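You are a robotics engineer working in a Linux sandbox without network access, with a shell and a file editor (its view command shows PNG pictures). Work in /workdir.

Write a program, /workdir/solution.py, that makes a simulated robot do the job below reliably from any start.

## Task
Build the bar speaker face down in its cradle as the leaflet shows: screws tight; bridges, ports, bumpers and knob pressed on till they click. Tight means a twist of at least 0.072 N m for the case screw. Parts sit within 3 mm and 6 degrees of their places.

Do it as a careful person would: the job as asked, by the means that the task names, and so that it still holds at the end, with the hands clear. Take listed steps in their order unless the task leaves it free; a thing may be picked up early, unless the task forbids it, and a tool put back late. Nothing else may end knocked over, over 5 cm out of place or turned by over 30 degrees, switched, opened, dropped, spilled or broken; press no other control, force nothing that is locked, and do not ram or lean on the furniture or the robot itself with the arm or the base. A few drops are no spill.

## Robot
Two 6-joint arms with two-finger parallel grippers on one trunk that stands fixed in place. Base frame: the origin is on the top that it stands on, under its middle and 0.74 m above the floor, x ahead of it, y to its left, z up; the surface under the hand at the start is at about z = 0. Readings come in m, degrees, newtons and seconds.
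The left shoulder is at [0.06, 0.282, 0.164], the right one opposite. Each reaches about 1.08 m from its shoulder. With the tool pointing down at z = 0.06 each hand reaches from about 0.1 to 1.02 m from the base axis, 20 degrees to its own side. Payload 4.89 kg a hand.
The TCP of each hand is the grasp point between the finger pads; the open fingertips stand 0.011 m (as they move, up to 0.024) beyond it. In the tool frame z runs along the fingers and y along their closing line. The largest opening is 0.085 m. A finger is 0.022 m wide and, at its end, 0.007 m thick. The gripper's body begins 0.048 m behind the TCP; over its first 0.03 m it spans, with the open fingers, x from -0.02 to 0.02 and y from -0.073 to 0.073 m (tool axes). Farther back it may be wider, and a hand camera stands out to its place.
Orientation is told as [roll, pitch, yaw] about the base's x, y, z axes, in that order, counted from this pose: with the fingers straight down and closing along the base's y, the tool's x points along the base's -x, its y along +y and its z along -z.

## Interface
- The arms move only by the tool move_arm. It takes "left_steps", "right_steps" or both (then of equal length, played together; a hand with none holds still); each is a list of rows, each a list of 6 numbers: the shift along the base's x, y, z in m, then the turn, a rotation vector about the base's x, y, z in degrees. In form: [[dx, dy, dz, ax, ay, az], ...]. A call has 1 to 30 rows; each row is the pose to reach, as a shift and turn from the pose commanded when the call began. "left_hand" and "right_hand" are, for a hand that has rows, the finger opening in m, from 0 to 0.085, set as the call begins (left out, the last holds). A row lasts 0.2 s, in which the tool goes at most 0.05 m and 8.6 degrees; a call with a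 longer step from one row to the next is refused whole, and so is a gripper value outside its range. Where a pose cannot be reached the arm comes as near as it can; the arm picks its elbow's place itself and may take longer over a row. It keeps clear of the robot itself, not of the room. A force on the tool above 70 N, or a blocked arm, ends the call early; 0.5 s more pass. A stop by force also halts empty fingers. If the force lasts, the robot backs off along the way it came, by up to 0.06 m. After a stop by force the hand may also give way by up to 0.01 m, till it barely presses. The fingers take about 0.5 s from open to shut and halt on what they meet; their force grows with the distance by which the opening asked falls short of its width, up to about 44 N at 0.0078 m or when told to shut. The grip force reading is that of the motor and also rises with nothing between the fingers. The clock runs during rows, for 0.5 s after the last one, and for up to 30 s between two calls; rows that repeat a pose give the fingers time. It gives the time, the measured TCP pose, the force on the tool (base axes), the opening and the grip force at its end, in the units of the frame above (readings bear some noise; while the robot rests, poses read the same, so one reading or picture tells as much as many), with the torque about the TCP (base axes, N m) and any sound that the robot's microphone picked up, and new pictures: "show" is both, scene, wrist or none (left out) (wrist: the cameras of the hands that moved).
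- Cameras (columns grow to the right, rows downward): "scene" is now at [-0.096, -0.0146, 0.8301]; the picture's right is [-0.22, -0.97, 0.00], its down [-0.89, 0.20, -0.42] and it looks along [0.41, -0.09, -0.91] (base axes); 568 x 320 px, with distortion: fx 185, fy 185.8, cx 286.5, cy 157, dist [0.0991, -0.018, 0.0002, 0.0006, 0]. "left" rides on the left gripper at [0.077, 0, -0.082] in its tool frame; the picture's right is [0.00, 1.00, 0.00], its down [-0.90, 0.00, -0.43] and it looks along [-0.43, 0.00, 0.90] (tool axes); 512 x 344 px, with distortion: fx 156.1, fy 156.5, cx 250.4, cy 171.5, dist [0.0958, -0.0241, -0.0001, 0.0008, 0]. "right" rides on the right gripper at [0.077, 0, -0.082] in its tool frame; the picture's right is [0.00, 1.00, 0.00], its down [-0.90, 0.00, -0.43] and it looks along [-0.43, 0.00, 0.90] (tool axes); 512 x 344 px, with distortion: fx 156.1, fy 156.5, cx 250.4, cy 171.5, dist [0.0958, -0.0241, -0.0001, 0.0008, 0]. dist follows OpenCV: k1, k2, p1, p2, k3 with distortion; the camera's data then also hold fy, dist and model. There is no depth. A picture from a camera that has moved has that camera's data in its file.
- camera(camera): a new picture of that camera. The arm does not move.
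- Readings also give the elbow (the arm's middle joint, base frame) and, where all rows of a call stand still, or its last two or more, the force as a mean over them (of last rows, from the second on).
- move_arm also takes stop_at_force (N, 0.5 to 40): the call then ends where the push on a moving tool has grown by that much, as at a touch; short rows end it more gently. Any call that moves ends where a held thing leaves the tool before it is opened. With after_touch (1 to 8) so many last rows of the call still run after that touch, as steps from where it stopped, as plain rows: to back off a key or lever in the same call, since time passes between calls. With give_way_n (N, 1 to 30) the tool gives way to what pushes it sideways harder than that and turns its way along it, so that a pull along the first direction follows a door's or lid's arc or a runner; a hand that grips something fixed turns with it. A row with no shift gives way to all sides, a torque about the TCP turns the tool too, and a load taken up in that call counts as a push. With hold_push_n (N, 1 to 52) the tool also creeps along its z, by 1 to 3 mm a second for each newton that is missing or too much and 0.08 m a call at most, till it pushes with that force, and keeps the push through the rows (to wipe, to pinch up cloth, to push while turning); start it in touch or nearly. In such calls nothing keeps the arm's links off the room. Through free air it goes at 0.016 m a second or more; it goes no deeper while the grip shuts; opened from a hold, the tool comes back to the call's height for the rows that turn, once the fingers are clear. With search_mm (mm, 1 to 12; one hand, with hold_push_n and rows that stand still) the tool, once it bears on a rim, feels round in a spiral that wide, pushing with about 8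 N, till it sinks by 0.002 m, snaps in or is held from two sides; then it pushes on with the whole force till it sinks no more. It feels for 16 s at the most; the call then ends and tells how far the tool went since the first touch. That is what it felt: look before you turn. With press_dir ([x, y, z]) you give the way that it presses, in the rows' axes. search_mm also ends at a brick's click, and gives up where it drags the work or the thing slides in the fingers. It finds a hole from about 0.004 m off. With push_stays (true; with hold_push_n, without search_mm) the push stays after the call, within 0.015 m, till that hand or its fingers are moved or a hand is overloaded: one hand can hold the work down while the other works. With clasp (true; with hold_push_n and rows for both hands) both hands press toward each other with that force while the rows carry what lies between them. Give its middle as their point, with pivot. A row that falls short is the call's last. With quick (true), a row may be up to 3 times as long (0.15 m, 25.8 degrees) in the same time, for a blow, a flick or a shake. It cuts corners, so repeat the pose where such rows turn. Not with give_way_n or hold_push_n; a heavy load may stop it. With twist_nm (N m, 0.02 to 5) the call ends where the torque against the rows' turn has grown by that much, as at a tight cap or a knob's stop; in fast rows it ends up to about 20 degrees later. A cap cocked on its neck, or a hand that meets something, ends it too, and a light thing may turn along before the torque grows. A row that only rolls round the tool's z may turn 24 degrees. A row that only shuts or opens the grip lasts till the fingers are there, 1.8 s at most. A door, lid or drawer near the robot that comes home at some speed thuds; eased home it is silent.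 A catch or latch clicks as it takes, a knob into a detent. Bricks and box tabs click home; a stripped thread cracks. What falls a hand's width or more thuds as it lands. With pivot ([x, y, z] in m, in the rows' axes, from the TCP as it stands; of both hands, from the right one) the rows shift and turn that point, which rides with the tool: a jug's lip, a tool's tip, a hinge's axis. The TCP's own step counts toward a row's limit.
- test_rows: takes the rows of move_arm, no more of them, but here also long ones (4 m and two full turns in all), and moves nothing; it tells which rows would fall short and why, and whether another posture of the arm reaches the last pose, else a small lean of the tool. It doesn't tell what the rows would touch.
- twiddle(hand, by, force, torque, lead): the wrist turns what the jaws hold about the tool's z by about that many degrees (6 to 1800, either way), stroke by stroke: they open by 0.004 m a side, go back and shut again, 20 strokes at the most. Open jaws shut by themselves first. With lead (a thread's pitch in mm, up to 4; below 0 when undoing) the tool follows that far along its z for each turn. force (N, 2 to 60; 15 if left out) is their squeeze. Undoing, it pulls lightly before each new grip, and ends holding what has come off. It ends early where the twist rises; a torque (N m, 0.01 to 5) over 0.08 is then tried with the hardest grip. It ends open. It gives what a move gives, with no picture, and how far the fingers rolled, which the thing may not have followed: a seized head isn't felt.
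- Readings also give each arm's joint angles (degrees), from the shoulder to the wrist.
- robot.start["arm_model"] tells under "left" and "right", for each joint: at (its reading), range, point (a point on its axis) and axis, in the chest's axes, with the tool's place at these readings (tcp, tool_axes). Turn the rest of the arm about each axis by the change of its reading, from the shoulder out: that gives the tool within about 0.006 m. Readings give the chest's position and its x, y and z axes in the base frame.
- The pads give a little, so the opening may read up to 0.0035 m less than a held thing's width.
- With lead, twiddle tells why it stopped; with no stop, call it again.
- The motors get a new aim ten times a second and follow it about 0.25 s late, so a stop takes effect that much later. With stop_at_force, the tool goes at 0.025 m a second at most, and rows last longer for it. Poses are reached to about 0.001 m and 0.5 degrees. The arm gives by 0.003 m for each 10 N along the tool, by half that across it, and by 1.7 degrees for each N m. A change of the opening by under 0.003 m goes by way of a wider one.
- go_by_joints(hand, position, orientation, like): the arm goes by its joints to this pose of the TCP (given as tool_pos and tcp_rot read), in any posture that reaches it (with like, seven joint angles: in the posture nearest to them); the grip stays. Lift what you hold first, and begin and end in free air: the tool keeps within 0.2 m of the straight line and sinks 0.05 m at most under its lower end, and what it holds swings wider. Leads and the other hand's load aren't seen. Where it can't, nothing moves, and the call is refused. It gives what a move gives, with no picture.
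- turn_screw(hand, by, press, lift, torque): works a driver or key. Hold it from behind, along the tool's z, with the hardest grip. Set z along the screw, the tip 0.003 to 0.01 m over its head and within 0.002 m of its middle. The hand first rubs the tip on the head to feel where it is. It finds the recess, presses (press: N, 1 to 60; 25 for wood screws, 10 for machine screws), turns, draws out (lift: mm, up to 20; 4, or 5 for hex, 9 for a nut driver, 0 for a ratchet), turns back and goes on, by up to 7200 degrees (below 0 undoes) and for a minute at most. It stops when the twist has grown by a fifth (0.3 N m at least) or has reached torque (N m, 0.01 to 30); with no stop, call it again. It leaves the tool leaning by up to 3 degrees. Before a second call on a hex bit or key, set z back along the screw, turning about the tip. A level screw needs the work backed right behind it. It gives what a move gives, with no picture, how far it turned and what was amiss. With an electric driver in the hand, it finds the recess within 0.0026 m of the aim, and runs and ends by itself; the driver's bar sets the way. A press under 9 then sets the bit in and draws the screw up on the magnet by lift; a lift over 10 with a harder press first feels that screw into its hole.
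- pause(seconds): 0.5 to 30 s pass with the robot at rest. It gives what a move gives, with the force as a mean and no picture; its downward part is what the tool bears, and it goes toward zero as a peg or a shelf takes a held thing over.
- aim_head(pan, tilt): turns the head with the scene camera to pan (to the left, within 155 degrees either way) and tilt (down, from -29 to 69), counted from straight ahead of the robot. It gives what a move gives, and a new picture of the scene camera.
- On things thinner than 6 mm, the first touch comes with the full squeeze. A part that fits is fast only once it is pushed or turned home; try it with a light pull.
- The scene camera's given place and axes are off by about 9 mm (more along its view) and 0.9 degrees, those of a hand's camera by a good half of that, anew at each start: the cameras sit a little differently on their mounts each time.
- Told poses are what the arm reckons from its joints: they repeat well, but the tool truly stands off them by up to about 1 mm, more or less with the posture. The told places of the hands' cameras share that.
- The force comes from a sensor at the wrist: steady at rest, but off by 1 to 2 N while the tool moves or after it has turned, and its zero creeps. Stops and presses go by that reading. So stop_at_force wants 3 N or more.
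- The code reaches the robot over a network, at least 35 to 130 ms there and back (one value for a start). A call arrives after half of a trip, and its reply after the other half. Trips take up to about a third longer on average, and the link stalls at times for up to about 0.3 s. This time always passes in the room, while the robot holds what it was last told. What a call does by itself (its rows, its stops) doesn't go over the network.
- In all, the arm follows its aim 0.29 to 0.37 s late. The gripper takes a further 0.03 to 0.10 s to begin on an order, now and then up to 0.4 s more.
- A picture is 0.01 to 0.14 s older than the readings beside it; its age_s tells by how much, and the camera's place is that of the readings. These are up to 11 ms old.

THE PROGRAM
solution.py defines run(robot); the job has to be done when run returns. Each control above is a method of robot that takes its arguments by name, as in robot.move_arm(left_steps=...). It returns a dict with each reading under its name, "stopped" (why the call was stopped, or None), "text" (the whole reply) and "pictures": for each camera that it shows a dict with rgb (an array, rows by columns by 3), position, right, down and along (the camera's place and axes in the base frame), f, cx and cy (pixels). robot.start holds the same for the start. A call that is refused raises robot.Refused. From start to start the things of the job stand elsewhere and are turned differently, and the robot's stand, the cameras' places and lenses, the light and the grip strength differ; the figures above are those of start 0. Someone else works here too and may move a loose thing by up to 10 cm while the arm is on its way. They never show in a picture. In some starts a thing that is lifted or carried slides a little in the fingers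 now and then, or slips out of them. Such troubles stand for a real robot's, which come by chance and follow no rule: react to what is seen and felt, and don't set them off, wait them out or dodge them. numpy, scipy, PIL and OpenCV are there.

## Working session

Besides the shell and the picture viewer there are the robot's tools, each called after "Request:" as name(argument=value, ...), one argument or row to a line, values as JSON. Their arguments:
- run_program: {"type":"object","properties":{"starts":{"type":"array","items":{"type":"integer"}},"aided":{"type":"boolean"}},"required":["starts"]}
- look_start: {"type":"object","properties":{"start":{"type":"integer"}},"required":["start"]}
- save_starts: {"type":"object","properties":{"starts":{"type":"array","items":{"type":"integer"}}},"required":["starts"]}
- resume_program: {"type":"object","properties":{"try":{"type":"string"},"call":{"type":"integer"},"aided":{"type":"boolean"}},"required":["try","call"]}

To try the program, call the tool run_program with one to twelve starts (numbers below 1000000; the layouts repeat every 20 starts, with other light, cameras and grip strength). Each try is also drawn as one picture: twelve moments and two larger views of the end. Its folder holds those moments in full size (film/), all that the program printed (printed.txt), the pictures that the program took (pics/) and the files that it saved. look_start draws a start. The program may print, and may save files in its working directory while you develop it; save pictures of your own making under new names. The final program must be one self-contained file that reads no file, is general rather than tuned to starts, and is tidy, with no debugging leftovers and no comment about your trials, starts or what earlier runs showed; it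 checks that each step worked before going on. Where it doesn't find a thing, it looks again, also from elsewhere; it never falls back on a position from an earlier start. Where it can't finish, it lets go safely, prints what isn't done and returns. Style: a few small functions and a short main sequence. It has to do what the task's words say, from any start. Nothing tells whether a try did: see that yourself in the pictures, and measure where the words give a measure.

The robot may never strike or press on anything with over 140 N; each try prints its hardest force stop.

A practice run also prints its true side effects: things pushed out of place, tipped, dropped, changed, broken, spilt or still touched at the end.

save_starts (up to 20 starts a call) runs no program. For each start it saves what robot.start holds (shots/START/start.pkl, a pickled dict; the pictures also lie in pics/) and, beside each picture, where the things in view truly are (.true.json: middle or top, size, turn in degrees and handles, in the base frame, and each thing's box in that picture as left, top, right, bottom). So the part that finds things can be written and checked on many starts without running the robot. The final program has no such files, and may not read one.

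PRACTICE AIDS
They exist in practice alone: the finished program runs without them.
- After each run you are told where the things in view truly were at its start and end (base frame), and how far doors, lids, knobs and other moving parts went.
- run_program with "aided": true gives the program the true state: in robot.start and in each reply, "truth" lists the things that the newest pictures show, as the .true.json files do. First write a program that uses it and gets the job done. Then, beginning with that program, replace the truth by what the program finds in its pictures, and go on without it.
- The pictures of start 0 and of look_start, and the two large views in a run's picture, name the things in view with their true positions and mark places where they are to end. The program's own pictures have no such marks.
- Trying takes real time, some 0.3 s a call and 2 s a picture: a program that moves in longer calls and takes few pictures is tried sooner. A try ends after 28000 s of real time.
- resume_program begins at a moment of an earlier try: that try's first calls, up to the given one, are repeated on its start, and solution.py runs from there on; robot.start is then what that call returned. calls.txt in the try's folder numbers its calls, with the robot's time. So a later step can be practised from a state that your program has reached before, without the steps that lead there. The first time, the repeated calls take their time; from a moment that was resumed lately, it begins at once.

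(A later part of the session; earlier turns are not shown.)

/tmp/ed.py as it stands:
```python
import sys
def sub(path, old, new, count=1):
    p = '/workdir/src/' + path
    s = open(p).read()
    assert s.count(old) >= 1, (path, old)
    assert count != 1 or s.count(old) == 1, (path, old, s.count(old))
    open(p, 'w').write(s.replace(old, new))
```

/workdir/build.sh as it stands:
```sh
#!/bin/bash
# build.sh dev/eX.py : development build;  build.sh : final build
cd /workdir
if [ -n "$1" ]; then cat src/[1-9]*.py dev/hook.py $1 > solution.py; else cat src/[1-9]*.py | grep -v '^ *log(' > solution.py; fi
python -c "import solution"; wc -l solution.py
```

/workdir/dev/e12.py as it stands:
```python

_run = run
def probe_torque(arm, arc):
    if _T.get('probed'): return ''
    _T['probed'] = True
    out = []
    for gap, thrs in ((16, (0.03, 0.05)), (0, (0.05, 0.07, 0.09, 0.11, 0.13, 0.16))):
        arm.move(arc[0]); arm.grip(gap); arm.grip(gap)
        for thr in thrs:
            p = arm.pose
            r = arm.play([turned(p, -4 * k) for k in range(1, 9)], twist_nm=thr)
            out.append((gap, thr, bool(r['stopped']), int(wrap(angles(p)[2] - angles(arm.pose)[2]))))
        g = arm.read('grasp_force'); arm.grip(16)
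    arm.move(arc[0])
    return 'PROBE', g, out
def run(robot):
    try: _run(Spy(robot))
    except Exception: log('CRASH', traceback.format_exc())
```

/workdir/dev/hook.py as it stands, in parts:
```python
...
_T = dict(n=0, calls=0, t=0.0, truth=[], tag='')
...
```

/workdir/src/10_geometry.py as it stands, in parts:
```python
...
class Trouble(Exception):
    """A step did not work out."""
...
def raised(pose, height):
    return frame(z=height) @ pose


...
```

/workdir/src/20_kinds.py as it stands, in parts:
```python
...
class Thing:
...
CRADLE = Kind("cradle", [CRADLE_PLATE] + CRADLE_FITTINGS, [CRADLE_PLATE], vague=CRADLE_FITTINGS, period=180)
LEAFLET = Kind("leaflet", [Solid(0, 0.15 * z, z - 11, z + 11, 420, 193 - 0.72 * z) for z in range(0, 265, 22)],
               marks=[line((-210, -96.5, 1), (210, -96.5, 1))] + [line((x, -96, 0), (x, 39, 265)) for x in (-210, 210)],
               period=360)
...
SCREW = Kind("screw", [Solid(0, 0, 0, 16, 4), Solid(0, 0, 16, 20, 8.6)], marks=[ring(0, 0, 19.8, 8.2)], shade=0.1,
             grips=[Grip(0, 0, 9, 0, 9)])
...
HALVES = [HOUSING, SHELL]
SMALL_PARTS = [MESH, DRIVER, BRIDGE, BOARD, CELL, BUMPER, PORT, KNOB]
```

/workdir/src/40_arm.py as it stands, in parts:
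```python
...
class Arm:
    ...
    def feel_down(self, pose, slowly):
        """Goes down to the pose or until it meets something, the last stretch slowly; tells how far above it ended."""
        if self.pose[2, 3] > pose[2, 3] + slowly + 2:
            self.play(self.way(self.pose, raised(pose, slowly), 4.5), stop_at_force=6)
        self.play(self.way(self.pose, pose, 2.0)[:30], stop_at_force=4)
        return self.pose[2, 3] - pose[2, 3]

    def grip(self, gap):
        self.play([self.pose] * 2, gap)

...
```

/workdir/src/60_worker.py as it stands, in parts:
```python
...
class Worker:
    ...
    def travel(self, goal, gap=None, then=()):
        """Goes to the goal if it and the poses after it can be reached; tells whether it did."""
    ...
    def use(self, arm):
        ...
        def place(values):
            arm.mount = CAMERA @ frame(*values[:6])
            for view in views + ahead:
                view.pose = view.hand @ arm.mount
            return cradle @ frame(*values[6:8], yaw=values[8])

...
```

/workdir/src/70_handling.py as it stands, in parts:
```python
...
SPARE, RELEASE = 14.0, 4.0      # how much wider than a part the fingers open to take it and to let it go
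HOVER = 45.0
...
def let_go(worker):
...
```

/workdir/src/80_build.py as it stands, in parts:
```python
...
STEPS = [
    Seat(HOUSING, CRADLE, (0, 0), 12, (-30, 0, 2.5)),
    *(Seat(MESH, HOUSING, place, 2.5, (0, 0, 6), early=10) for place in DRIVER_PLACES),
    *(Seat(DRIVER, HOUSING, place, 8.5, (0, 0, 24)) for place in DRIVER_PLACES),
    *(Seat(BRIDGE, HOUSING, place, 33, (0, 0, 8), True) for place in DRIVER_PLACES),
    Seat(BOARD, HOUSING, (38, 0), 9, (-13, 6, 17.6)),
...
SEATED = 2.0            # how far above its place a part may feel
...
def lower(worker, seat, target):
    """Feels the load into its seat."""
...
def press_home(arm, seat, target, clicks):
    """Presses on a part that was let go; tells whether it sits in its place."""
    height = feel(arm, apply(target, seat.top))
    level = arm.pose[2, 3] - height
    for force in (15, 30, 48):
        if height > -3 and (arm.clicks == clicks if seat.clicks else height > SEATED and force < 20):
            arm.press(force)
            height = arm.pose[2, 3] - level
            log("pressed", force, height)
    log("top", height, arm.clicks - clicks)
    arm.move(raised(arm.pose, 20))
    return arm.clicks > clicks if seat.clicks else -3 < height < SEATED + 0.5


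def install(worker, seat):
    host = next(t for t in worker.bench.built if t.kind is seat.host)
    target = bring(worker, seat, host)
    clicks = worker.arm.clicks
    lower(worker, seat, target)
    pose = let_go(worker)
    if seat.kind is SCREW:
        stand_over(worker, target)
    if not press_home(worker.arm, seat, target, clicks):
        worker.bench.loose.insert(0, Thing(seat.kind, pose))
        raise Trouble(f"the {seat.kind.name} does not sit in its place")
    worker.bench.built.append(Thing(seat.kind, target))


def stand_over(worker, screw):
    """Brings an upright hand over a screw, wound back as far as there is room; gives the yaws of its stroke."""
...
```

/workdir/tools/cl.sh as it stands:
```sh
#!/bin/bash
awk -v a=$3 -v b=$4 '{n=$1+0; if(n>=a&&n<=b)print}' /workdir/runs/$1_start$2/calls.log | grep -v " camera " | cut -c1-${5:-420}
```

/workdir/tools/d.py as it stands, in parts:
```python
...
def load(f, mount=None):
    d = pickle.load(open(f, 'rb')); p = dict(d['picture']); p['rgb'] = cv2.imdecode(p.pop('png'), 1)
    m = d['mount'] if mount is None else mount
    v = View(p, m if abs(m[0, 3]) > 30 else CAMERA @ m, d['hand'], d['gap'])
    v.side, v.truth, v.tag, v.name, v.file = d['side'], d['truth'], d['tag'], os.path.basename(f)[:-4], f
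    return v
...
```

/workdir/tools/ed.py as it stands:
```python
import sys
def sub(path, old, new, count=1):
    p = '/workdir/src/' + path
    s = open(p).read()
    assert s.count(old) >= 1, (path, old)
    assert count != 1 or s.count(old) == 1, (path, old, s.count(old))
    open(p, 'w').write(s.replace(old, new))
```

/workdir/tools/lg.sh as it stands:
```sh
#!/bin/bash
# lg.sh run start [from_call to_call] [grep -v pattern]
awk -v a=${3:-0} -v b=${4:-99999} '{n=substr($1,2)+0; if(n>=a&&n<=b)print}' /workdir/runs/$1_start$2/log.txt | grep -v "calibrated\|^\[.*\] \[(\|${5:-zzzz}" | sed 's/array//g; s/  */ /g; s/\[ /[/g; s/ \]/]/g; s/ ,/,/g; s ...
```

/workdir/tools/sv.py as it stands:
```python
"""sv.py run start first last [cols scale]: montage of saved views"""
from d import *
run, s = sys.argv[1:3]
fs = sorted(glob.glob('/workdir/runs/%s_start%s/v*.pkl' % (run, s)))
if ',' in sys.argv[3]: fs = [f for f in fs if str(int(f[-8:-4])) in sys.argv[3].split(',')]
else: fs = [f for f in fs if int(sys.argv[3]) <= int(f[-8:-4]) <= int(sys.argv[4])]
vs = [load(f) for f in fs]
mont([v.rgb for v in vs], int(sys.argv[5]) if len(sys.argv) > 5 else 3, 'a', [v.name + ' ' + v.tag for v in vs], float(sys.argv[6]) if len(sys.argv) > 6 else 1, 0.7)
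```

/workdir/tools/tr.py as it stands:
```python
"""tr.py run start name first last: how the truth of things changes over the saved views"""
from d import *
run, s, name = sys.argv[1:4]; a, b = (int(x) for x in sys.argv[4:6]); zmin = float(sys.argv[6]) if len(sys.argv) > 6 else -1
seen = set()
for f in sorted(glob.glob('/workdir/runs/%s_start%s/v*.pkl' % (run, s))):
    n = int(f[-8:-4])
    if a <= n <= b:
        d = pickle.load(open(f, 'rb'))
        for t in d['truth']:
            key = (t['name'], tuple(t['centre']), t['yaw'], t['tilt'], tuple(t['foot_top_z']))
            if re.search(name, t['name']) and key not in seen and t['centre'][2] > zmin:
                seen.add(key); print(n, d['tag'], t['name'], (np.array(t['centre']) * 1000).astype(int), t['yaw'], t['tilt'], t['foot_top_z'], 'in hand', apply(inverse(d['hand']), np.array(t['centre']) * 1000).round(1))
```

```bash
cd /workdir && tools/lg.sh 017 5 120 200 "in hand\|at seat" | head -30; tools/lg.sh 017 0 120 240 "in hand\|at seat"| head -60;  tools/cl.sh 017 5 136 146 240
```

```text
[121 162s] gripped 2.9 22.8
[127 170s] touch [-0.24 -0.51 -0.5] 0
[133 180s] top 0.1 0
[134 181s] ===== install mesh disc
[140 198s] hold mesh disc [132. 239.] right cost 4.4 [-0. 71.] True
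[141 198s] seen mesh disc [0.17 0.34 0.] sup 0.75 48
[143 199s] seen mesh disc [-0.6 0.07 0.] sup 0.73 48
[147 205s] gripped 54.4 15.9
[151 208s] host [-0.54 -0.52 -0.06] 1.0 49
[153 213s] touch [-0.41 -0.22 -0.6] 0
[159 223s] top -4.0 0
[160 224s] TROUBLE the mesh disc does not sit in its place
[160 224s] ===== install mesh disc
[163 229s] hold mesh disc [289. 81.] right cost 4.7 [-0. 30.] True
[164 229s] seen mesh disc [-2.61 -1.34 0.01] sup 0.42 48
[166 230s] seen mesh disc [-0.39 0.18 0.] sup 0.41 48
[170 236s] gripped 49.9 1.7
[171 238s] TROUBLE the mesh disc was missed
[171 238s] ===== install mesh disc
[174 243s] hold mesh disc [286. 80.] right cost 9.2 [-0. -30.] True
[175 243s] seen mesh disc [0.26 2.2 0.01] sup 0.42 48
[177 244s] seen mesh disc [-0.12 1.13 0.] sup 0.35 48
[183 251s] TROUBLE the mesh disc is not where it was
[183 251s] ===== install mesh disc
[186 255s] hold mesh disc [235. 238.] right cost 4.6 [-0. 60.] True
[187 255s] seen mesh disc [0.82 3.62 -0.] sup 0.79 48
[189 256s] seen mesh disc [-0.18 -0.1 0.] sup 0.85 48
[193 263s] gripped 55.0 16.3
[197 266s] host [-0.04 -1.55 0.18] 0.79 52
[199 270s] touch [0.37 -0.09 0.4] 0
[122 173s] gripped 2.7 39.0
[128 183s] touch [0.64 -0.42 0.] 0
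[134 193s] top 0.0 0
[135 194s] ===== install mesh disc
[141 211s] hold mesh disc [37. 235.] right cost 4.4 [-0. 81.] True
[142 211s] seen mesh disc [-0.78 0.84 0.] sup 0.69 48
[144 214s] seen mesh disc [-0.04 0.4 0.] sup 0.73 48
[148 221s] gripped 54.4 21.1
[152 224s] host [0.05 0.95 -0.12] 1.0 48
[154 229s] touch [-0.06 0.22 -0.1] 0
[160 239s] top -3.2 0
[161 240s] TROUBLE the mesh disc does not sit in its place
[161 240s] ===== install mesh disc
[164 245s] hold mesh disc [291. 33.] right cost 3.9 [-0. 30.] True
[165 245s] seen mesh disc [-2.12 -1.53 0.01] sup 0.42 48
[167 246s] seen mesh disc [-0.27 -0.08 0.] sup 0.42 48
[171 254s] gripped 49.6 2.0
[172 256s] TROUBLE the mesh disc was missed
[172 256s] ===== install mesh disc
[175 260s] hold mesh disc [289. 31.] right cost 6.7 [-0. -30.] True
[176 260s] seen mesh disc [0.66 1.13 0.01] sup 0.48 48
[178 262s] seen mesh disc [-0.41 0.2 0.] sup 0.42 48
[182 269s] gripped 49.6 1.7
[183 271s] TROUBLE the mesh disc was missed
[183 271s] ===== install mesh disc
[186 276s] hold mesh disc [289. 33.] right cost 7.4 [-0. 30.] True
[187 276s] seen mesh disc [0.33 -1.75 0.01] sup 0.42 48
[189 278s] seen mesh disc [-0.18 -0.35 0.] sup 0.42 48
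[193 285s] gripped 49.6 1.2
[194 286s] TROUBLE the mesh disc was missed
[194 286s] ===== install mesh disc
[197 291s] hold mesh disc [289. 31.] right cost 5.3 [-0. -30.] True
[198 291s] seen mesh disc [0.48 2.39 0.01] sup 0.46 48
[200 293s] seen mesh disc [-0.37 0.26 0.] sup 0.43 48
[204 300s] gripped 49.6 1.1
[205 302s] TROUBLE the mesh disc was missed
[205 302s] ===== install mesh disc
[208 306s] hold mesh disc [289. 33.] right cost 6.4 [-0. 30.] True
[209 306s] seen mesh disc [-0.02 -2.12 0.01] sup 0.44 48
[211 308s] seen mesh disc [-0. -0.29 0.] sup 0.41 48
[215 315s] gripped 49.6 2.2
[216 316s] TROUBLE the mesh disc was missed
[216 316s] ===== install mesh disc
[219 321s] hold mesh disc [289. 31.] right cost 5.4 [-0. -30.] True
[220 321s] seen mesh disc [0.25 3.56 0.01] sup 0.48 48
[222 323s] seen mesh disc [-0.12 0.19 0.] sup 0.40 48
[228 330s] TROUBLE the mesh disc is not where it was
136 185.0 l  travel<use {'steps': 16} [0.4102,0.4197,0.2003]|[-0.3,-0.1,0.2]|F[0.9,0.1,1.2]|mean force: [0.99,1.17,1.47]|M[-0.04,0.07,0.01]|gap0.0|G20.2
137 188.9 l  use<approach {'steps': 15} [-0.0187,0.8633,0.3003]|[0.2,-0.1,100.0]|F[2.4,1.1,3.1]|M[-0.2,0.26,0.02]|gap0.0|G20.0
138 192.7 r  use<approach {'steps': 15} [0.4099,-0.4197,0.1999]|[-0.1,0.1,0.1]|F[-0.2,-0.6,0.7]|M[0.08,-0.03,0.0]|gap0.0851|G0.0
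139 192.7 r test_rows can_follow<travel {'steps': 22} every row is in reach
140 197.5 r  travel<<genexpr> {'steps': 20, 'hand': 0.085} [0.1321,0.2394,0.1248]|[-0.1,0.0,71.1]|F[1.0,-1.6,-1.7]|mean force: [0.5,-0.84,-1.21]|M[0.13,0.08,0.07]|gap0.0851|G0.1
142 198.9 r  pick_up<bring {'steps': 3} [0.132,0.2399,0.067]|[-0.1,0.0,71.1]|F[1.6,-2.1,-1.1]|M[0.2,0.18,0.08]|gap0.0851|G0.1
144 200.2 r  grip<pick_up {'steps': 2, 'hand': 0.069} [0.1322,0.2399,0.0666]|[0.4,0.1,71.1]|F[1.2,-1.8,-1.8]|mean force: [1.21,-1.82,-1.41]|M[0.16,0.13,0.07]|gap0.0691|G0.0
145 202.8 r  feel_down<pick_up {'steps': 9, 'stop_at_force': 6} [0.1323,0.2398,0.0269]|[-0.1,0.1,71.1]|F[-0.3,0.3,0.0]|M[-0.04,-0.04,0.0]|gap0.0691|G0.0
146 204.1 r  feel_down<pick_up {'steps': 3, 'stop_at_force': 4} [0.1311,0.2397,0.0216]|[0.1,-0.4,71.5]|F[0.5,0.2,-0.1]|M[-0.03,0.07,0.0]|gap0.0691|G0.0
```

```bash
cd /workdir && tools/cl.sh 017 5 153 159 240; tools/cl.sh 017 0 158 160 240; for s in 2 6 7 13; do tools/lg.sh 017 $s | grep "top\|pressed" | tr '\n' ' '; echo; done; cd tools; python sv.py 017 5 143,166 0 2 1.5; python tr.py 017 5 mesh 140 170
```

```text
153 213.0 r  feel_down<lower {'steps': 12, 'stop_at_force': 4} [0.2887,0.0809,0.0455]|[0.0,-0.3,90.0]|F[-0.6,-0.1,0.3]|M[0.02,-0.08,0.02]|gap0.0544|G15.6
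154 214.4 r  grip<let_go {'steps': 2, 'hand': 0.059} [0.2888,0.081,0.0455]|[0.0,-0.3,90.0]|F[0.6,-0.1,0.1]|mean force: [0.12,-0.04,0.06]|M[0.02,-0.11,0.0]|gap0.0582|G0.0
155 215.7 r  let_go<install {'steps': 3} [0.2886,0.0806,0.0903]|[0.0,-0.3,90.0]|F[-1.1,-0.2,0.1]|M[0.03,-0.15,0.0]|gap0.0589|G0.1
156 216.6 r  feel<press_home {'steps': 1} [0.2889,0.0818,0.0908]|[0.0,0.2,90.0]|F[-0.7,0.0,-0.6]|M[0.0,-0.09,-0.01]|gap0.0589|G0.1
157 218.1 r  grip<feel {'steps': 2, 'hand': 0.0} [0.2889,0.0817,0.0908]|[0.0,0.2,90.0]|F[-0.3,0.0,-0.8]|mean force: [-0.52,0.09,-0.56]|M[0.0,-0.04,-0.01]|gap0.0|G21.9
158 220.7 r  feel_down<feel {'steps': 9, 'stop_at_force': 6} [0.2891,0.0818,0.0509]|[0.1,0.2,90.0]|F[-0.3,0.2,0.7]|M[-0.03,-0.04,0.01]|gap0.0|G21.4
159 222.6 r  feel_down<feel {'steps': 6, 'stop_at_force': 4} [0.289,0.0815,0.0408]|[0.0,-0.3,90.0]|F[-0.1,-0.7,1.4]|M[0.09,-0.04,0.01]|gap0.0|G16.8
158 234.2 r  grip<feel {'steps': 2, 'hand': 0.0} [0.2911,0.0331,0.092]|[0.3,0.0,89.7]|F[0.2,-0.3,-0.7]|mean force: [0.17,0.14,-0.76]|M[0.02,0.03,-0.03]|gap0.0|G27.7
159 236.9 r  feel_down<feel {'steps': 10, 'stop_at_force': 6} [0.2913,0.0331,0.0503]|[-0.1,0.2,89.7]|F[-0.1,0.1,0.5]|M[-0.02,-0.02,0.01]|gap0.0|G26.8
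160 238.7 r  feel_down<feel {'steps': 5, 'stop_at_force': 4} [0.2913,0.0325,0.0416]|[-0.2,0.1,89.7]|F[-0.4,-0.8,1.2]|M[0.07,-0.04,-0.01]|gap0.0|G34.3
[121 177s] top -0.1 0 [143 206s] top -3.7 0 [234 291s] top 1.5 0 
[121 176s] top 0.0 0 [143 208s] top -4.1 0 [182 265s] top 1.4 0 
[132 190s] top 0.2 0 [158 235s] top -3.8 0 [213 315s] top 1.9 0 
[133 185s] top 0.0 0 [155 216s] top -3.7 0 [206 280s] top 1.8 0 
141 look_again steel mesh disc [132 240   3] -69.0 0 [0.0, 0.006] in hand [   0.5    0.5 -121.8]
141 look_again steel mesh disc [235 242   3] 115.0 0 [0.0, 0.006] in hand [  35.8  -96.3 -122. ]
148 pick_up steel mesh disc [131 240   3] -68.0 0 [0.0, 0.006] in hand [  0.1   0.2 -18.6]
151 bring steel mesh disc [290  82  62] -50.0 1 [0.059, 0.066] in hand [  0.8   0.2 -18.9]
164 look_again steel mesh disc [288  81  18] -48.0 0 [0.015, 0.021] in hand [  -1.1    0.8 -106.6]
```

View /workdir/v/a.png

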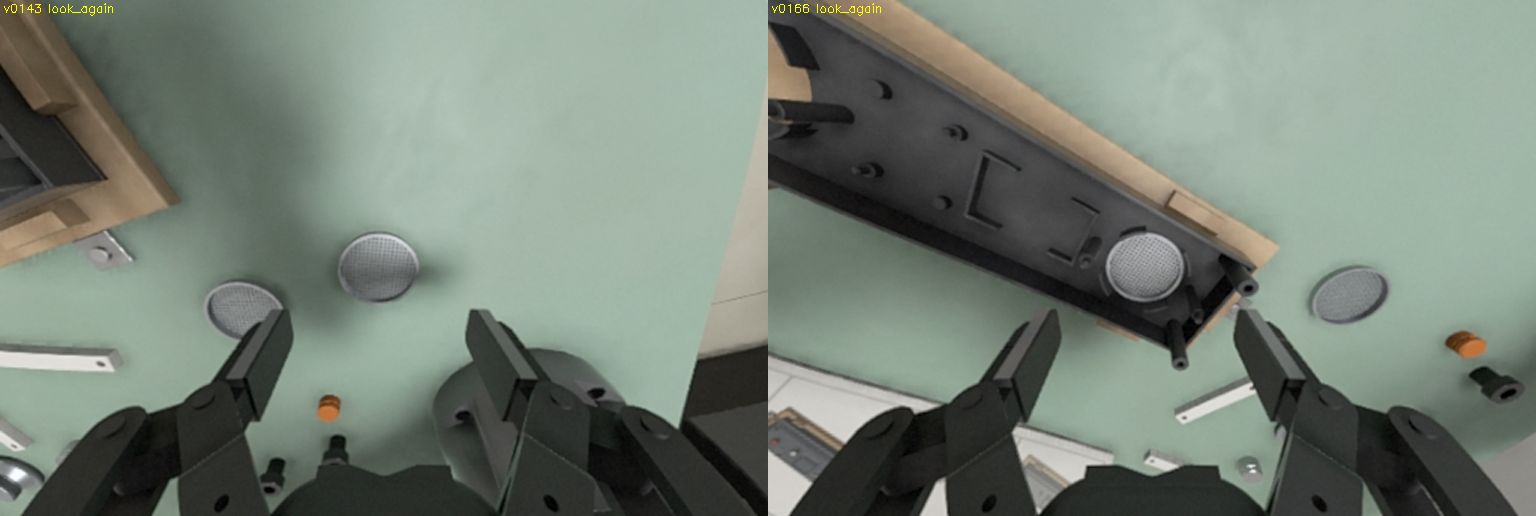

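```bash
cd /workdir/tools; cat > /tmp/p.py <<'EOF'
from ed import sub
sub('80_build.py', '(0, 0, 6), early=10)', '(0, 0, 1.7), early=10)')
sub('80_build.py', '''"""Presses on a part that was let go; tells whether it sits in its place."""''', '''"""Presses on a part that was let go till it is down or has clicked; tells how far above its place it is."""''')
sub('80_build.py', '''    return arm.clicks > clicks if seat.clicks else -3 < height < SEATED + 0.5
''', '''    return height


def take_back(worker, arm, load, hand):
    """Grips again a part that was let go at this pose of the hand."""
    worker.use(arm)
    if worker.travel(raised(hand, HOVER), load.width + RELEASE + 2):
        arm.feel_down(hand, 15)
        arm.grip(load.width - load.kind.squeeze)
        worker.load = load
''')
sub('80_build.py', '''    clicks = worker.arm.clicks
    lower(worker, seat, target)
    pose = let_go(worker)
    if seat.kind is SCREW:
        stand_over(worker, target)
    if not press_home(worker.arm, seat, target, clicks):
        worker.bench.loose.insert(0, Thing(seat.kind, pose))
        raise Trouble(f"the {seat.kind.name} does not sit in its place")
''', '''    arm, load, clicks = worker.arm, worker.load, worker.arm.clicks
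    lower(worker, seat, target)
    hand = arm.pose
    let_go(worker)
    if seat.kind is SCREW:
        stand_over(worker, target)
    height = press_home(worker.arm, seat, target, clicks)
    if not -3 < height < SEATED + 0.5 or seat.clicks and arm.clicks == clicks:
        take_back(worker, arm, load, hand)
        raise Trouble(f"the {seat.kind.name} does not sit in its place")
''')
EOF
PYTHONPATH=. python /tmp/p.py; cd ..; cat >> dev/hook.py <<'EOF'
_KINDS = {k.name: k for k in [CRADLE, LEAFLET, SCREW] + HALVES + SMALL_PARTS}
_insist = insist
def insist(worker, step, seat, *a):
    b = worker.bench; pk = lambda ts: [(t.kind.name, t.pose) for t in ts]
    pickle.dump(dict(built=pk(b.built), loose=pk(b.loose), tall=pk(b.tall), wall=b.wall, on_mat=np.packbits(b.on_mat), bare=np.packbits(b.bare), arm=worker.arm.side,
        arms=[(x.mount, x.offset) for x in worker.arms], step=[i for i, s in enumerate(_STEPS) if s is seat][0], fn=step.__name__), open('state_%d.pk' % _T['calls'], 'wb'))
    return _insist(worker, step, seat, *a)
_STEPS = list(STEPS)
def restore(worker, path):
    d = pickle.load(open(path, 'rb')); b = worker.bench; up = lambda ts: [Thing(_KINDS[n], p) for n, p in ts]
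    b.built, b.loose, b.tall, b.wall = up(d['built']), up(d['loose']), up(d['tall']), d['wall']
    b.on_mat, b.bare = (np.unpackbits(d[k])[:b.bare.size].reshape(b.bare.shape) > 0 for k in ('on_mat', 'bare'))
    for x, (m, o) in zip(worker.arms, d['arms']): x.mount, x.offset = m, o
    worker.arm = [x for x in worker.arms if x.side == d['arm']][0]
    _T['calls'] = int(path.split('_')[-1][:-3])
    return d
EOF
./build.sh dev/e12.py
```

```text
1427 solution.py
```

Request:
run_program(
  starts=[0,5,13],
  aided=true,
)

```text
start 0: the program ran to its end; ended at 895 s after 541 calls; force stops 0; side effects: none; picture: runs/018_start0/film.png
truly, at the start (base frame, m): front housing middle [0.426, -0.1, 0.022], turned -91.0 degrees; steel mesh disc middle [0.181, -0.08, 0.003], turned -77.0 degrees; bar driver middle [0.211, 0.206, 0.012], turned 142.0 degrees; steel mesh disc middle [0.036, 0.235, 0.003], turned 91.0 degrees; bar driver middle [0.12, 0.016, 0.012], turned 86.0 degrees; blue cell pack middle [0.461, 0.122, 0.01], turned -80.0 degrees; sound board middle [0.351, 0.448, 0.024], turned -8.0 degrees; rear shell middle [0.424, -0.383, 0.019], turned 0.0 degrees; driver bridge middle [0.288, 0.344, 0.004], turned 59.0 degrees; driver bridge middle [0.584, 0.211, 0.004], turned -16.0 degrees; bass port middle [0.161, 0.093, 0.011], turned 3.0 degrees; rubber bumper middle [0.505, 0.244, 0.006], turned 114.0 degrees; bass port middle [0.31, 0.165, 0.011], turned 58.0 degrees; rubber bumper middle [0.381, 0.138, 0.006], turned 153.0 degrees; ribbed knob middle [0.404, 0.338, 0.008], turned 106.0 degrees; leaflet middle [0.623, -0.089, 0.133], turned -88.0 degrees
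truly, at the end (base frame, m): front housing middle [0.29, -0.081, 0.034], turned -90.0 degrees; bar driver middle [0.29, -0.193, 0.033], turned 78.0 degrees; steel mesh disc middle [0.289, -0.192, 0.018], turned 100.0 degrees; bar driver middle [0.291, 0.031, 0.033], turned 165.0 degrees; blue cell pack middle [0.291, -0.052, 0.025], turned -91.0 degrees; sound board middle [0.29, -0.119, 0.045], turned -91.0 degrees; rear shell middle [0.29, -0.082, 0.055], turned -91.0 degrees; driver bridge middle [0.289, -0.193, 0.05], turned 90.0 degrees; driver bridge middle [0.291, 0.031, 0.05], turned -91.0 degrees; case screw middle [0.256, 0.08, 0.052], turned -142.0 degrees; bass port middle [0.161, 0.093, 0.011], turned 3.0 degrees; bass port middle [0.31, 0.165, 0.011], turned 58.0 degrees; ribbed knob middle [0.404, 0.338, 0.008], turned 106.0 degrees; medium coil middle [0.28, -0.975, 0.011], turned -90.0 degrees
Stopped because a part slipped out of the right hand. Not done: screw, screw, screw, screw, bumper, bumper, port, port, knob.

start 5: the program ran to its end; ended at 860 s after 530 calls; force stops 0; side effects: none; picture: runs/018_start5/film.png
truly, at the start (base frame, m): front housing middle [0.439, -0.038, 0.022], turned -90.0 degrees; steel mesh disc middle [0.132, 0.24, 0.003], turned -69.0 degrees; bar driver middle [0.575, 0.345, 0.012], turned 106.0 degrees; steel mesh disc middle [0.235, 0.242, 0.003], turned 115.0 degrees; bar driver middle [0.386, 0.339, 0.012], turned -46.0 degrees; blue cell pack middle [0.096, 0.044, 0.01], turned 1.0 degrees; sound board middle [0.556, 0.481, 0.024], turned 80.0 degrees; rear shell middle [0.472, -0.305, 0.019], turned 0.0 degrees; driver bridge middle [0.393, 0.228, 0.004], turned 156.0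 degrees; driver bridge middle [0.515, 0.263, 0.004], turned -90.0 degrees; case screw middle [0.508, -0.237, 0.01], turned -115.0 degrees; bass port middle [0.31, 0.428, 0.011], turned -130.0 degrees; rubber bumper middle [0.485, 0.412, 0.006], turned 154.0 degrees; ribbed knob middle [0.468, 0.333, 0.008], turned 39.0 degrees; leaflet middle [0.629, -0.03, 0.133], turned -90.0 degrees
truly, at the end (base frame, m): front housing middle [0.29, -0.029, 0.034], turned -90.0 degrees; blue cell pack middle [0.291, 0.0, 0.025], turned 90.0 degrees; rear shell middle [0.291, -0.03, 0.055], turned -90.0 degrees; case screw middle [0.254, 0.131, 0.052], turned 128.0 degrees; case screw middle [0.508, -0.237, 0.01], turned -115.0 degrees; case screw middle [0.397, 0.229, 0.003], turned 103.0 degrees; bass port middle [0.31, 0.428, 0.011], turned -130.0 degrees; rubber bumper middle [0.22, 0.359, 0.006], turned -104.0 degrees; bass port middle [0.235, 0.415, 0.011], turned 45.0 degrees; rubber bumper middle [0.485, 0.412, 0.006], turned 154.0 degrees; ribbed knob middle [0.468, 0.333, 0.008], turned 39.0 degrees; medium coil middle [0.28, -0.925, 0.011], turned -90.0 degrees; large coil middle [0.28, -1.0, 0.014], turned -90.0 degrees
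Stopped because the screw was missed. Not done: screw, screw, screw, bumper, bumper, port, port, knob.

start 13: the program ran to its end; ended at 662 s after 421 calls; force stops 0; side effects: none; picture: runs/018_start13/film.png
truly, at the start (base frame, m): front housing middle [0.44, -0.03, 0.022], turned -90.0 degrees; steel mesh disc middle [0.378, 0.229, 0.003], turned 87.0 degrees; bar driver middle [0.273, 0.226, 0.012], turned -125.0 degrees; steel mesh disc middle [0.23, 0.479, 0.003], turned 24.0 degrees; bar driver middle [0.128, 0.276, 0.012], turned -100.0 degrees; blue cell pack middle [0.409, 0.446, 0.01], turned -28.0 degrees; sound board middle [0.387, 0.343, 0.024], turned 158.0 degrees; rear shell middle [0.439, -0.326, 0.019], turned 4.0 degrees; driver bridge middle [0.456, 0.247, 0.004], turned -96.0 degrees; driver bridge middle [0.635, 0.358, 0.004], turned -155.0 degrees; case screw middle [0.352, -0.532, 0.01], turned 173.0 degrees; case screw middle [0.218, -0.517, 0.01], turned 37.0 degrees; bass port middle [0.065, 0.087, 0.011], turned -43.0 degrees; rubber bumper middle [0.576, 0.229, 0.006], turned -107.0 degrees; bass port middle [0.253, 0.371, 0.011], turned 173.0 degrees; rubber bumper middle [0.543, 0.297, 0.006], turned 124.0 degrees
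truly, at the end (base frame, m): front housing middle [0.29, -0.031, 0.034], turned -90.0 degrees; bar driver middle [0.29, 0.081, 0.033], turned 159.0 degrees; steel mesh disc middle [0.289, -0.144, 0.018], turned -60.0 degrees; bar driver middle [0.29, -0.143, 0.033], turned -84.0 degrees; blue cell pack middle [0.291, -0.002, 0.025], turned -90.0 degrees; sound board middle [0.29, -0.069, 0.045], turned -90.0 degrees; rear shell middle [0.289, -0.031, 0.055], turned -90.0 degrees; driver bridge middle [0.291, 0.081, 0.05], turned -90.0 degrees; driver bridge middle [0.289, -0.143, 0.05], turned 90.0 degrees; bass port middle [0.065, 0.087, 0.011], turned -43.0 degrees; rubber bumper middle [0.576, 0.229, 0.006], turned -107.0 degrees; bass port middle [0.253, 0.371, 0.011], turned 173.0 degrees; rubber bumper middle [0.543, 0.297, 0.006], turned 124.0 degrees; ribbed knob middle [0.65, 0.245, 0.008], turned 180.0 degrees; medium coil middle [0.28, -0.925, 0.011], turned -90.0 degrees; large coil middle [0.28, -1.0, 0.014], turned -90.0 degrees
Stopped because a part slipped out of the right hand. Not done: screw, screw, screw, screw, bumper, bumper, port, port, knob.
```

```bash
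cd /workdir; tools/lg.sh 018 5 160 999 "seen\|gripped" | sed 's/^\[\([0-9]*\) [0-9]*s\]/\1/' | awk '/=====/{printf "\n"} {printf "%s | ", $0}'; for s in 0 13; do echo; echo == $s; tools/lg.sh 018 $s | grep "TROUBLE\|LOST\|PROBE\|twist\|tighten\|press"; done
```

```text
160 ===== install mesh disc | 162 hold mesh disc [132. 240.] right cost 4.5 [-0. 79.] True | 170 in hand ([-0.2 -0.2 0.1 1.2 0.] 0.78 32) | 173 at seat ([-0.9 -0.2 -2.2 -1.8 0.] 0.88 34) 55.0 90.0 | 173 host [-0.06 0.38 0.17] 0.89 54 | 175 touch [0.53 0.65 0.1] 0 | 181 top 0.4 0 | 
182 ===== install driver | 188 hold driver [386. 340.] left cost 2.3 [-0. 12.] True | 196 in hand ([-0.3 -0. 0.3 0.5 0.] 1.0 51) | 199 at seat ([-0.4 -0.1 0.3 0.2 0.] 0.96 51) 35.5 -90.0 | 199 host [-0.91 -0.88 -0.43] 0.77 16 | 201 touch [0.18 -0.05 0.4] 0 | 207 top 0.3 0 | 
208 ===== install driver | 210 hold driver [575. 346.] left cost 3.5 [-0. 12.] True | 218 in hand ([-0.2 -0. 0.1 -0.5 -0.] 1.0 50) | 221 at seat ([-0.2 -0.2 0.3 -0.1 -0.] 0.96 51) 35.8 -90.0 | 221 host [1.22 0. 0.57] 1.0 26 | 223 touch [-0.15 -0.31 0.4] 0 | 229 top 0.2 0 | 
230 ===== install bridge | 232 hold bridge [515. 263.] left cost 4.2 [-0. -90.] True | 240 in hand ([-0.2 -0.1 0.5 0.6 -0.1] 1.0 41) | 243 at seat ([-0.4 0.1 1.2 0.8 -0.] 0.68 41) 16.0 -90.0 | 243 host [0.65 0.58 0.1] 0.89 18 | 245 touch [-0.09 0.32 0.8] 1 | 251 top 0.1 1 | 
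252 ===== install bridge | 254 hold bridge [393. 229.] left cost 2.7 [-0. -24.] True | 262 in hand ([-0.3 0. 0.7 0.5 0.] 0.98 41) | 265 at seat ([-0.7 0.1 1.1 1.4 -0.2] 0.61 41) 16.0 -90.0 | 265 host [-0.51 -0. -0.09] 0.97 29 | 267 touch [-0.4 -0.03 0.5] 1 | 273 top 0.2 1 | 
274 ===== install sound board | 276 hold sound board [556. 481.] left cost 3.9 [-0. 80.] True | 284 in hand ([-0.3 -0. -0.2 -1.7 -0.4] 1.0 28) | 287 at seat ([-0.7 -0. 0.7 -0.6 0.1] 0.86 28) 19.8 -90.0 | 287 host [0.22 -0. -0.06] 0.97 33 | 289 touch [-0.09 -0.33 -0.3] 0 | 296 pressed 15 2.0 | 296 top 2.0 0 | 
297 ===== install cell pack | 299 hold cell pack [96. 44.] left cost 31.7 [-0. -179.] True | 307 in hand ([0.2 -0.2 -0.1 -0.2 0.2] 1.0 11) | 310 at seat ([-0.1 -0.1 0.1 0.2 0.2] 1.0 11) 36.8 -90.0 | 310 host [0.07 0. -0.02] 1.0 19 | 312 touch [0.01 0.17 0.5] 0 | 318 top 0.1 0 | 
319 ===== install rear shell | 325 hold rear shell [472. -305.] right cost 2.8 [-0. -0.] True | 333 in hand ([0.1 -0.2 -0. -0.2 0.2] 1.0 75) | 336 at seat ([0.1 -0.2 -0.1 -0.1 0.2] 0.97 75) 40.0 -90.0 | 338 touch [-0.53 0.11 0.6] 0 | 344 top -0.0 0 | 
345 ===== install screw | 347 hold screw [130. -200.] right cost 6.1 [20. 15.] True | 355 in hand ([-1. -0. -0.6 -0.6 -0.] 0.57 7) | 358 at seat ([-0. -0.2 -0.4 1.1 -0.] 0.83 6) 9.0 -90.0 | 358 host [-0.45 0.05 -0.] 1.0 48 | 360 touch [-0.02 0.04 0.3] 0 | 369 top -0.7 0 | 
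370 ===== tighten screw | 375 tighten right 304.0 22.2 | 411 ('PROBE' (27.2) [(16 0.03 False 32) (16 0.05 False 32) (0 0.05 True 1) (0 0.07 True 16) (0 0.09 True 3) (0 0.11 False 31) (0 0.13 False 32) (0 0.16 False 32)] | 412 ['fingers rolled: 301.0' 'strokes: 5' 'stopped: the twist at the wrist rose to the torque asked for'] | 417 twist 0.09 head -0.2 | 
417 ===== install screw | 423 hold screw [97. -301.] left cost 8.3 [-18. -105.] True | 431 in hand ([0.1 0.3 -0.1 3.1 -0.] 0.5 8) | 434 at seat ([-0. 0.2 -0. 0.3 -0.] 0.65 8) 9.0 -90.0 | 434 host [0.42 -0.4 -0.54] 0.93 120 | 436 touch [0.16 -0.55 7.4] 0 | 437 press {} [0.86 -0.45 6.1] 0 head pan tilt: [-2.6 63.0] | 438 press {'search_mm': 4} [3.86 4.45 -1.8] 0 head pan tilt: [-2.6 63.0] | 447 pressed 15 5.1 | 447 top 5.1 0 | 453 TROUBLE the screw does not sit in its place | 
453 ===== install screw | 459 set aside [400. 228.] | 462 hold screw [400. 227.] left cost 2.7 [-0. -15.] True | 469 TROUBLE the screw is not where it was | 
469 ===== install screw | 472 hold screw [386. 230.] left cost 2.6 [-0. -15.] True | 480 TROUBLE the screw was missed | 
480 ===== install screw | 483 hold screw [387. 231.] left cost 2.6 [-0. -15.] True | 491 TROUBLE the screw was missed | 
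491 ===== install screw | 494 hold screw [387. 232.] left cost 2.6 [-0. -15.] True | 503 TROUBLE the screw is not where it was | 
503 ===== install screw | 506 hold screw [393. 228.] left cost 2.6 [-0. -15.] True | 515 TROUBLE the screw is not where it was | 
515 ===== install screw | 518 hold screw [389. 235.] left cost 2.6 [-0. -15.] True | 526 TROUBLE the screw was missed | 
== 0
[129 181s] press {} [0.52 -0.57 6.3] 0 head pan tilt: [-12.8 65.3]
[130 198s] press {'search_mm': 4} [0.12 -1.47 5.2] 0 head pan tilt: [-12.8 65.3]
[130 198s] TROUBLE the front housing did not go in
[153 230s] press {} [0.22 -0.36 6.6] 0 head pan tilt: [-12.8 65.3]
[154 236s] press {'search_mm': 4} [1.12 -1.56 6.2] 0 stopped in row 4 (left hand): it sank and bears again or is held from two sides; the commanded pose is now the measured one
[154 236s] TROUBLE the front housing did not go in
[293 470s] TROUBLE the bridge was missed
[303 480s] TROUBLE the bridge is not where it was
[420 637s] press {} [0.42 -0.03 0.] 0 head pan tilt: [-12.8 65.3]
[469 712s] press {} [0.16 0.35 4.5] 0 head pan tilt: [-12.8 65.3]
[470 729s] press {'search_mm': 4} [-0.64 -0.25 1.9] 0 head pan tilt: [-12.8 65.3]
[502 783s] ===== tighten screw
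[507 790s] tighten right 304.0 23.3
[523 848s] TROUBLE a part slipped out of the right hand
[523 848s] ===== tighten screw
[529 859s] tighten right 304.0 23.3
[537 885s] TROUBLE a part slipped out of the right hand

== 13
[384 559s] ===== tighten screw
[389 566s] tighten right 304.0 22.1
[407 632s] TROUBLE a part slipped out of the right hand
[407 632s] ===== tighten screw
[413 640s] tighten right 304.0 22.4
[417 650s] TROUBLE a part slipped out of the right hand
```

```bash
cd /workdir && cat > tools/ls.sh <<'EOF'
#!/bin/bash
# ls.sh run start from to [hide pattern] : one line per step
/workdir/tools/lg.sh $1 $2 ${3:-0} ${4:-99999} "${5:-zzzz}" | sed 's/^\[\([0-9]*\) [0-9]*s\]/\1/; s/head pan.*//; s/; the commanded.*//; s/===== /=/' | awk '/ =/{printf "\n"} {printf "%s | ", $0}'; echo
EOF
chmod +x tools/ls.sh; tools/ls.sh 018 0 0 200; tools/ls.sh 018 0 283 325;  tools/ls.sh 018 0 400 502; for s in 0 13; do tools/lg.sh 018 $s | grep " top " | awk '{printf "%s ", $4}'; echo; done; tools/cl.sh 018 13 403 407 200;  tools/cl.sh 018 0 521 523 200
```

```text
113 =install front housing | 115 hold front housing [427. -100.] left cost 4.6 [-0. -91.] True | 116 seen front housing [-0.14 -0.13 -0.1] sup 0.91 157 | 118 seen front housing [0.19 -0.25 0.05] sup 0.91 117 | 122 gripped 2.7 38.8 | 123 in hand ([0.2 1.2 -1. 0.3 0.4] 0.98 52) | 126 at seat ([0.1 1. -1.2 -2.3 0.7] 0.6 55) 2.7 -90.0 | 128 touch [0.52 -0.17 9.8] 0 | 129 press {} [0.52 -0.57 6.3] 0  | 130 press {'search_mm': 4} [0.12 -1.47 5.2] 0  | 130 TROUBLE the front housing did not go in | 
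130 =install front housing | 136 set aside [426.78 -100.8] | 139 hold front housing [427. -101.] left cost 4.6 [-0. -91.] True | 140 seen front housing [-0.18 0.5 0.1] sup 0.92 158 | 142 seen front housing [-0.25 -0.4 -0.02] sup 0.90 117 | 146 gripped 2.7 39.1 | 147 in hand ([0.2 1.3 -1.5 0.6 0.5] 1.0 52) | 150 at seat ([-0.8 0.9 -0.8 -3.6 0.3] 0.66 53) 2.7 -90.0 | 152 touch [0.12 -0.16 6.6] 0 | 153 press {} [0.22 -0.36 6.6] 0  | 154 press {'search_mm': 4} [1.12 -1.56 6.2] 0 stopped in row 4 (left hand): it sank and bears again or is held from two sides | 154 TROUBLE the front housing did not go in | 
154 =install front housing | 160 set aside [426.79 -100.45] | 163 hold front housing [427. -100.] left cost 4.6 [-0. -91.] True | 164 seen front housing [-0.16 0.82 0.1] sup 0.90 157 | 166 seen front housing [0.02 -0.2 -0.07] sup 0.90 116 | 170 gripped 2.7 38.8 | 171 in hand ([0.4 1.3 -1.2 0.5 0.5] 0.98 52) | 174 at seat ([0.4 1.1 -1.4 0.4 0.2] 0.87 52) 2.7 -90.0 | 176 touch [0.62 -0.78 0.] 0 | 182 top -0.0 0 | 
183 =install mesh disc | 185 hold mesh disc [182. -80.] left cost 4.2 [-0. 12.] True | 186 seen mesh disc [0.24 -0.01 -0.01] sup 1.00 48 | 188 seen mesh disc [0.11 0.22 -0.01] sup 1.00 48 | 192 gripped 55.2 25.9 | 193 in hand ([0.1 0.2 -0.4 -0.4 -0.] 1.0 33) | 196 at seat ([-0.8 0.2 -0.3 2.8 0.] 0.82 33) 55.2 -90.0 | 196 host [0.12 -0.94 0.01] 0.91 54 | 198 touch [-0.08 -0.05 0.6] 0 | 
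285 hold bridge [289. 344.] right cost 5.4 [-0. 59.] True | 286 seen bridge [0.3 0.97 -0.08] sup 1.00 98 | 288 seen bridge [-0.42 0.12 0.04] sup 1.00 98 | 292 gripped 8.4 0.7 | 293 TROUBLE the bridge was missed | 
293 =install bridge | 296 hold bridge [288. 345.] right cost 5.4 [-0. 59.] True | 297 seen bridge [1.64 0.75 -1.31] sup 0.07 98 | 303 TROUBLE the bridge is not where it was | 
303 =install bridge | 310 hold bridge [584. 211.] left cost 4.4 [-0. -16.] True | 311 seen bridge [0.7 -0.35 0.15] sup 1.00 98 | 313 seen bridge [-0.17 0.45 -0.05] sup 1.00 98 | 317 gripped 16.0 29.9 | 318 in hand ([0.3 0.3 -0.1 0.5 0.1] 0.82 60) | 321 at seat ([-0. 0.2 0.5 0.8 -0.1] 0.69 58) 16.0 -90.0 | 321 host [-0.47 -0.52 -0.2] 0.89 27 | 323 touch [0.09 0.27 0.5] 1 | 
403 top 0.1 1 | 
404 =install sound board | 406 hold sound board [351. 448.] left cost 2.4 [-0. -8.] True | 407 seen sound board [0.1 0.09 0.58] sup 1.00 75 | 409 seen sound board [-0.46 0.24 -0.48] sup 0.81 75 | 413 gripped 19.9 29.9 | 414 in hand ([-0.2 0.2 -0.1 -1.4 -0.1] 0.94 30) | 417 at seat ([-0.6 0. 0.4 -1. 0.3] 1.0 29) 19.9 -90.0 | 417 host [-0.29 -0. -0.03] 1.0 37 | 419 touch [0.42 0.07 4.8] 0 | 420 press {} [0.42 -0.03 0.] 0  | 426 top 1.7 0 | 
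427 =install cell pack | 429 hold cell pack [463. 122.] left cost 9.2 [-0. -80.] True | 430 seen cell pack [-0.36 -1.27 0.36] sup 0.76 45 | 432 seen cell pack [0. 1.28 0.05] sup 0.95 43 | 436 gripped 37.2 34.6 | 437 in hand ([0.5 0.3 -0. -0.5 0.3] 0.91 23) | 440 at seat ([-0.1 0.3 0.3 -1.8 0.3] 0.91 23) 37.2 -90.0 | 440 host [0.19 -0. -0.06] 1.0 25 | 442 touch [0.53 -0.33 0.6] 0 | 448 top -0.2 0 | 
449 =install rear shell | 455 hold rear shell [425. -384.] right cost 2.6 [-0. 0.] True | 456 seen rear shell [-0.26 -0.15 -0.08] sup 0.99 221 | 458 seen rear shell [0.33 -0.05 0.01] sup 0.97 150 | 462 gripped 39.9 35.4 | 463 in hand ([0. 0. 0.2 0. -0.] 1.0 62) | 466 at seat ([-0.1 0.1 -3.6 -0. 0.1] 1.0 62) 39.9 -90.0 | 468 touch [0.16 0.15 4.5] 0 | 469 press {} [0.16 0.35 4.5] 0  | 470 press {'search_mm': 4} [-0.64 -0.25 1.9] 0  | 476 top 0.5 0 | 
477 =install screw | 479 hold screw [133. -191.] right cost 6.1 [20. 30.] True | 480 seen screw [-0.18 -0.59 0.] sup 1.00 20 | 482 seen screw [0.03 -0.21 -0.] sup 1.00 20 | 486 gripped 8.8 35.9 | 487 in hand ([1.1 0.2 0.8 0.1 0.] 0.67 3) | 490 at seat ([-0.4 0. -0.3 -0. 0.] 1.0 3) 8.8 -90.0 | 490 host [-0.32 -0.94 -0.44] 1.0 49 | 492 touch [-0.14 0.29 -0.2] 0 | 501 top 0.0 0 | 
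502 =tighten screw | 
-0.0 0.5 0.9 0.0 -0.1 0.1 0.1 1.7 -0.2 0.5 0.0 
-0.2 0.1 0.0 -0.2 -0.2 -0.1 -0.2 1.7 -0.2 -0.3 -0.9 
403 617.1 r  tighten<insist {'steps': 15, 'hand': 0.0} [0.2563,0.1301,0.0829]|[-0.3,0.0,-94.8]|F[3.8,-1.4,0.6]|M[0.53,0.4,0.08]|gap0.0088|G24.9
404 620.8 r  tighten<insist {'steps': 15, 'hand': 0.016} [0.2564,0.129,0.0826]|[0.0,-0.1,-151.0]|F[0.1,0.2,0.0]|M[-0.03,0.0,-0.01]|gap0.0156|G0.0
405 625.5 r  tighten<insist {'steps': 15, 'hand': 0.0} [0.2562,0.1292,0.0826]|[0.1,0.0,-94.7]|F[3.2,-3.9,0.5]|M[0.5,0.41,0.1]|gap0.0088|G24.6
406 630.1 r  tighten<insist {'steps': 15, 'hand': 0.016} [0.2572,0.1304,0.0834]|[0.2,0.1,-151.5]|F[-0.1,-0.1,-0.2]|M[0.01,-0.02,-0.01]|gap0.0156|G0.0
407 631.8 r  tighten<insist {'steps': 15, 'hand': 0.0} [0.2567,0.1292,0.0856]|[-0.5,0.1,170.2]|F[0.0,0.0,0.7]|M[0.0,0.04,0.06]|gap0.0|G20.6|stopped in row 6 (right hand): the held thing left the tool;
521 841.1 r  tighten<insist {'steps': 15, 'hand': 0.0} [0.2564,0.0797,0.083]|[0.0,0.0,-97.7]|F[11.4,11.6,-11.0]|M[-0.92,2.05,0.02]|gap0.0088|G43.4
522 845.1 r  tighten<insist {'steps': 15, 'hand': 0.016} [0.2583,0.0771,0.085]|[0.0,0.0,-154.2]|F[-0.3,0.1,-0.4]|M[-0.01,-0.04,-0.01]|gap0.0164|G0.0
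523 847.7 r  tighten<insist {'steps': 15, 'hand': 0.0} [0.2575,0.0786,0.0865]|[-0.1,-0.1,68.9]|F[3.4,1.5,-2.0]|M[-0.16,0.51,0.0]|gap0.0|G31.0|stopped in row 10 (right hand): the held thing left the to
```

```bash
cd /workdir/tools && python tr.py 018 5 "screw|shell" 356 470 0.03; ./cl.sh 018 5 435 438 300; python sv.py 018 5 358,434,431 0 3 1
```

```text
358 bring rear shell [290 -29  55] -90.0 0 [0.036, 0.074] in hand [174.8  34.  -13.7]
358 bring case screw [255 131 101] 151.0 1 [0.091, 0.112] in hand [  8.6  -0.2 -24.9]
424 look_again rear shell [290 -30  55] -90.0 0 [0.036, 0.074] in hand [-297.   117.1   26. ]
424 look_again case screw [254 131  52] 127.0 0 [0.042, 0.062] in hand [-437.    40.9   68.7]
434 bring case screw [ 254 -191  102] 29.0 1 [0.092, 0.112] in hand [ -7.5  -0.5 -24.1]
463 look_again rear shell [291 -30  55] -90.0 0 [0.036, 0.074] in hand [ -39.1 -276.9  -70.1]
463 look_again case screw [254 131  52] 128.0 0 [0.042, 0.062] in hand [-116.5 -130.9  -72.8]
435 725.8 l  feel_down<lower {'steps': 5, 'stop_at_force': 6} [0.2533,-0.1915,0.1081]|[-0.1,-18.0,-90.2]|F[0.3,0.1,0.3]|M[0.02,0.04,0.0]|gap0.009|G20.9
436 728.5 l  feel_down<lower {'steps': 12, 'stop_at_force': 4} [0.2538,-0.1919,0.0935]|[-0.1,-18.0,-90.2]|F[-0.2,0.0,0.7]|M[-0.05,-0.05,0.01]|gap0.009|G21.1|stopped in row 11 (left hand): TOUCH
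437 730.0 l  press<lower {'steps': 4, 'hold_push_n': 12, 'press_dir': [0, 0, -1]} [0.2545,-0.1918,0.0922]|[0.0,-18.2,-90.2]|F[-1.3,1.6,10.5]|mean force: [-1.01,1.4,9.55]|M[0.02,-0.03,0.03]|gap0.009|G21.1
438 746.9 l  press<lower {'steps': 4, 'hold_push_n': 12, 'press_dir': [0, 0, -1], 'search_mm': 4} [0.2575,-0.1869,0.0843]|[-0.2,-17.9,-90.6]|F[-4.0,3.7,8.4]|mean force: [-0.6,0.44,7.37]|M[0.07,-0.02,0.02]|gap0.009|G20.7|the left tool went since the first touch: [0.0032,0.0048,-0.0078]
```

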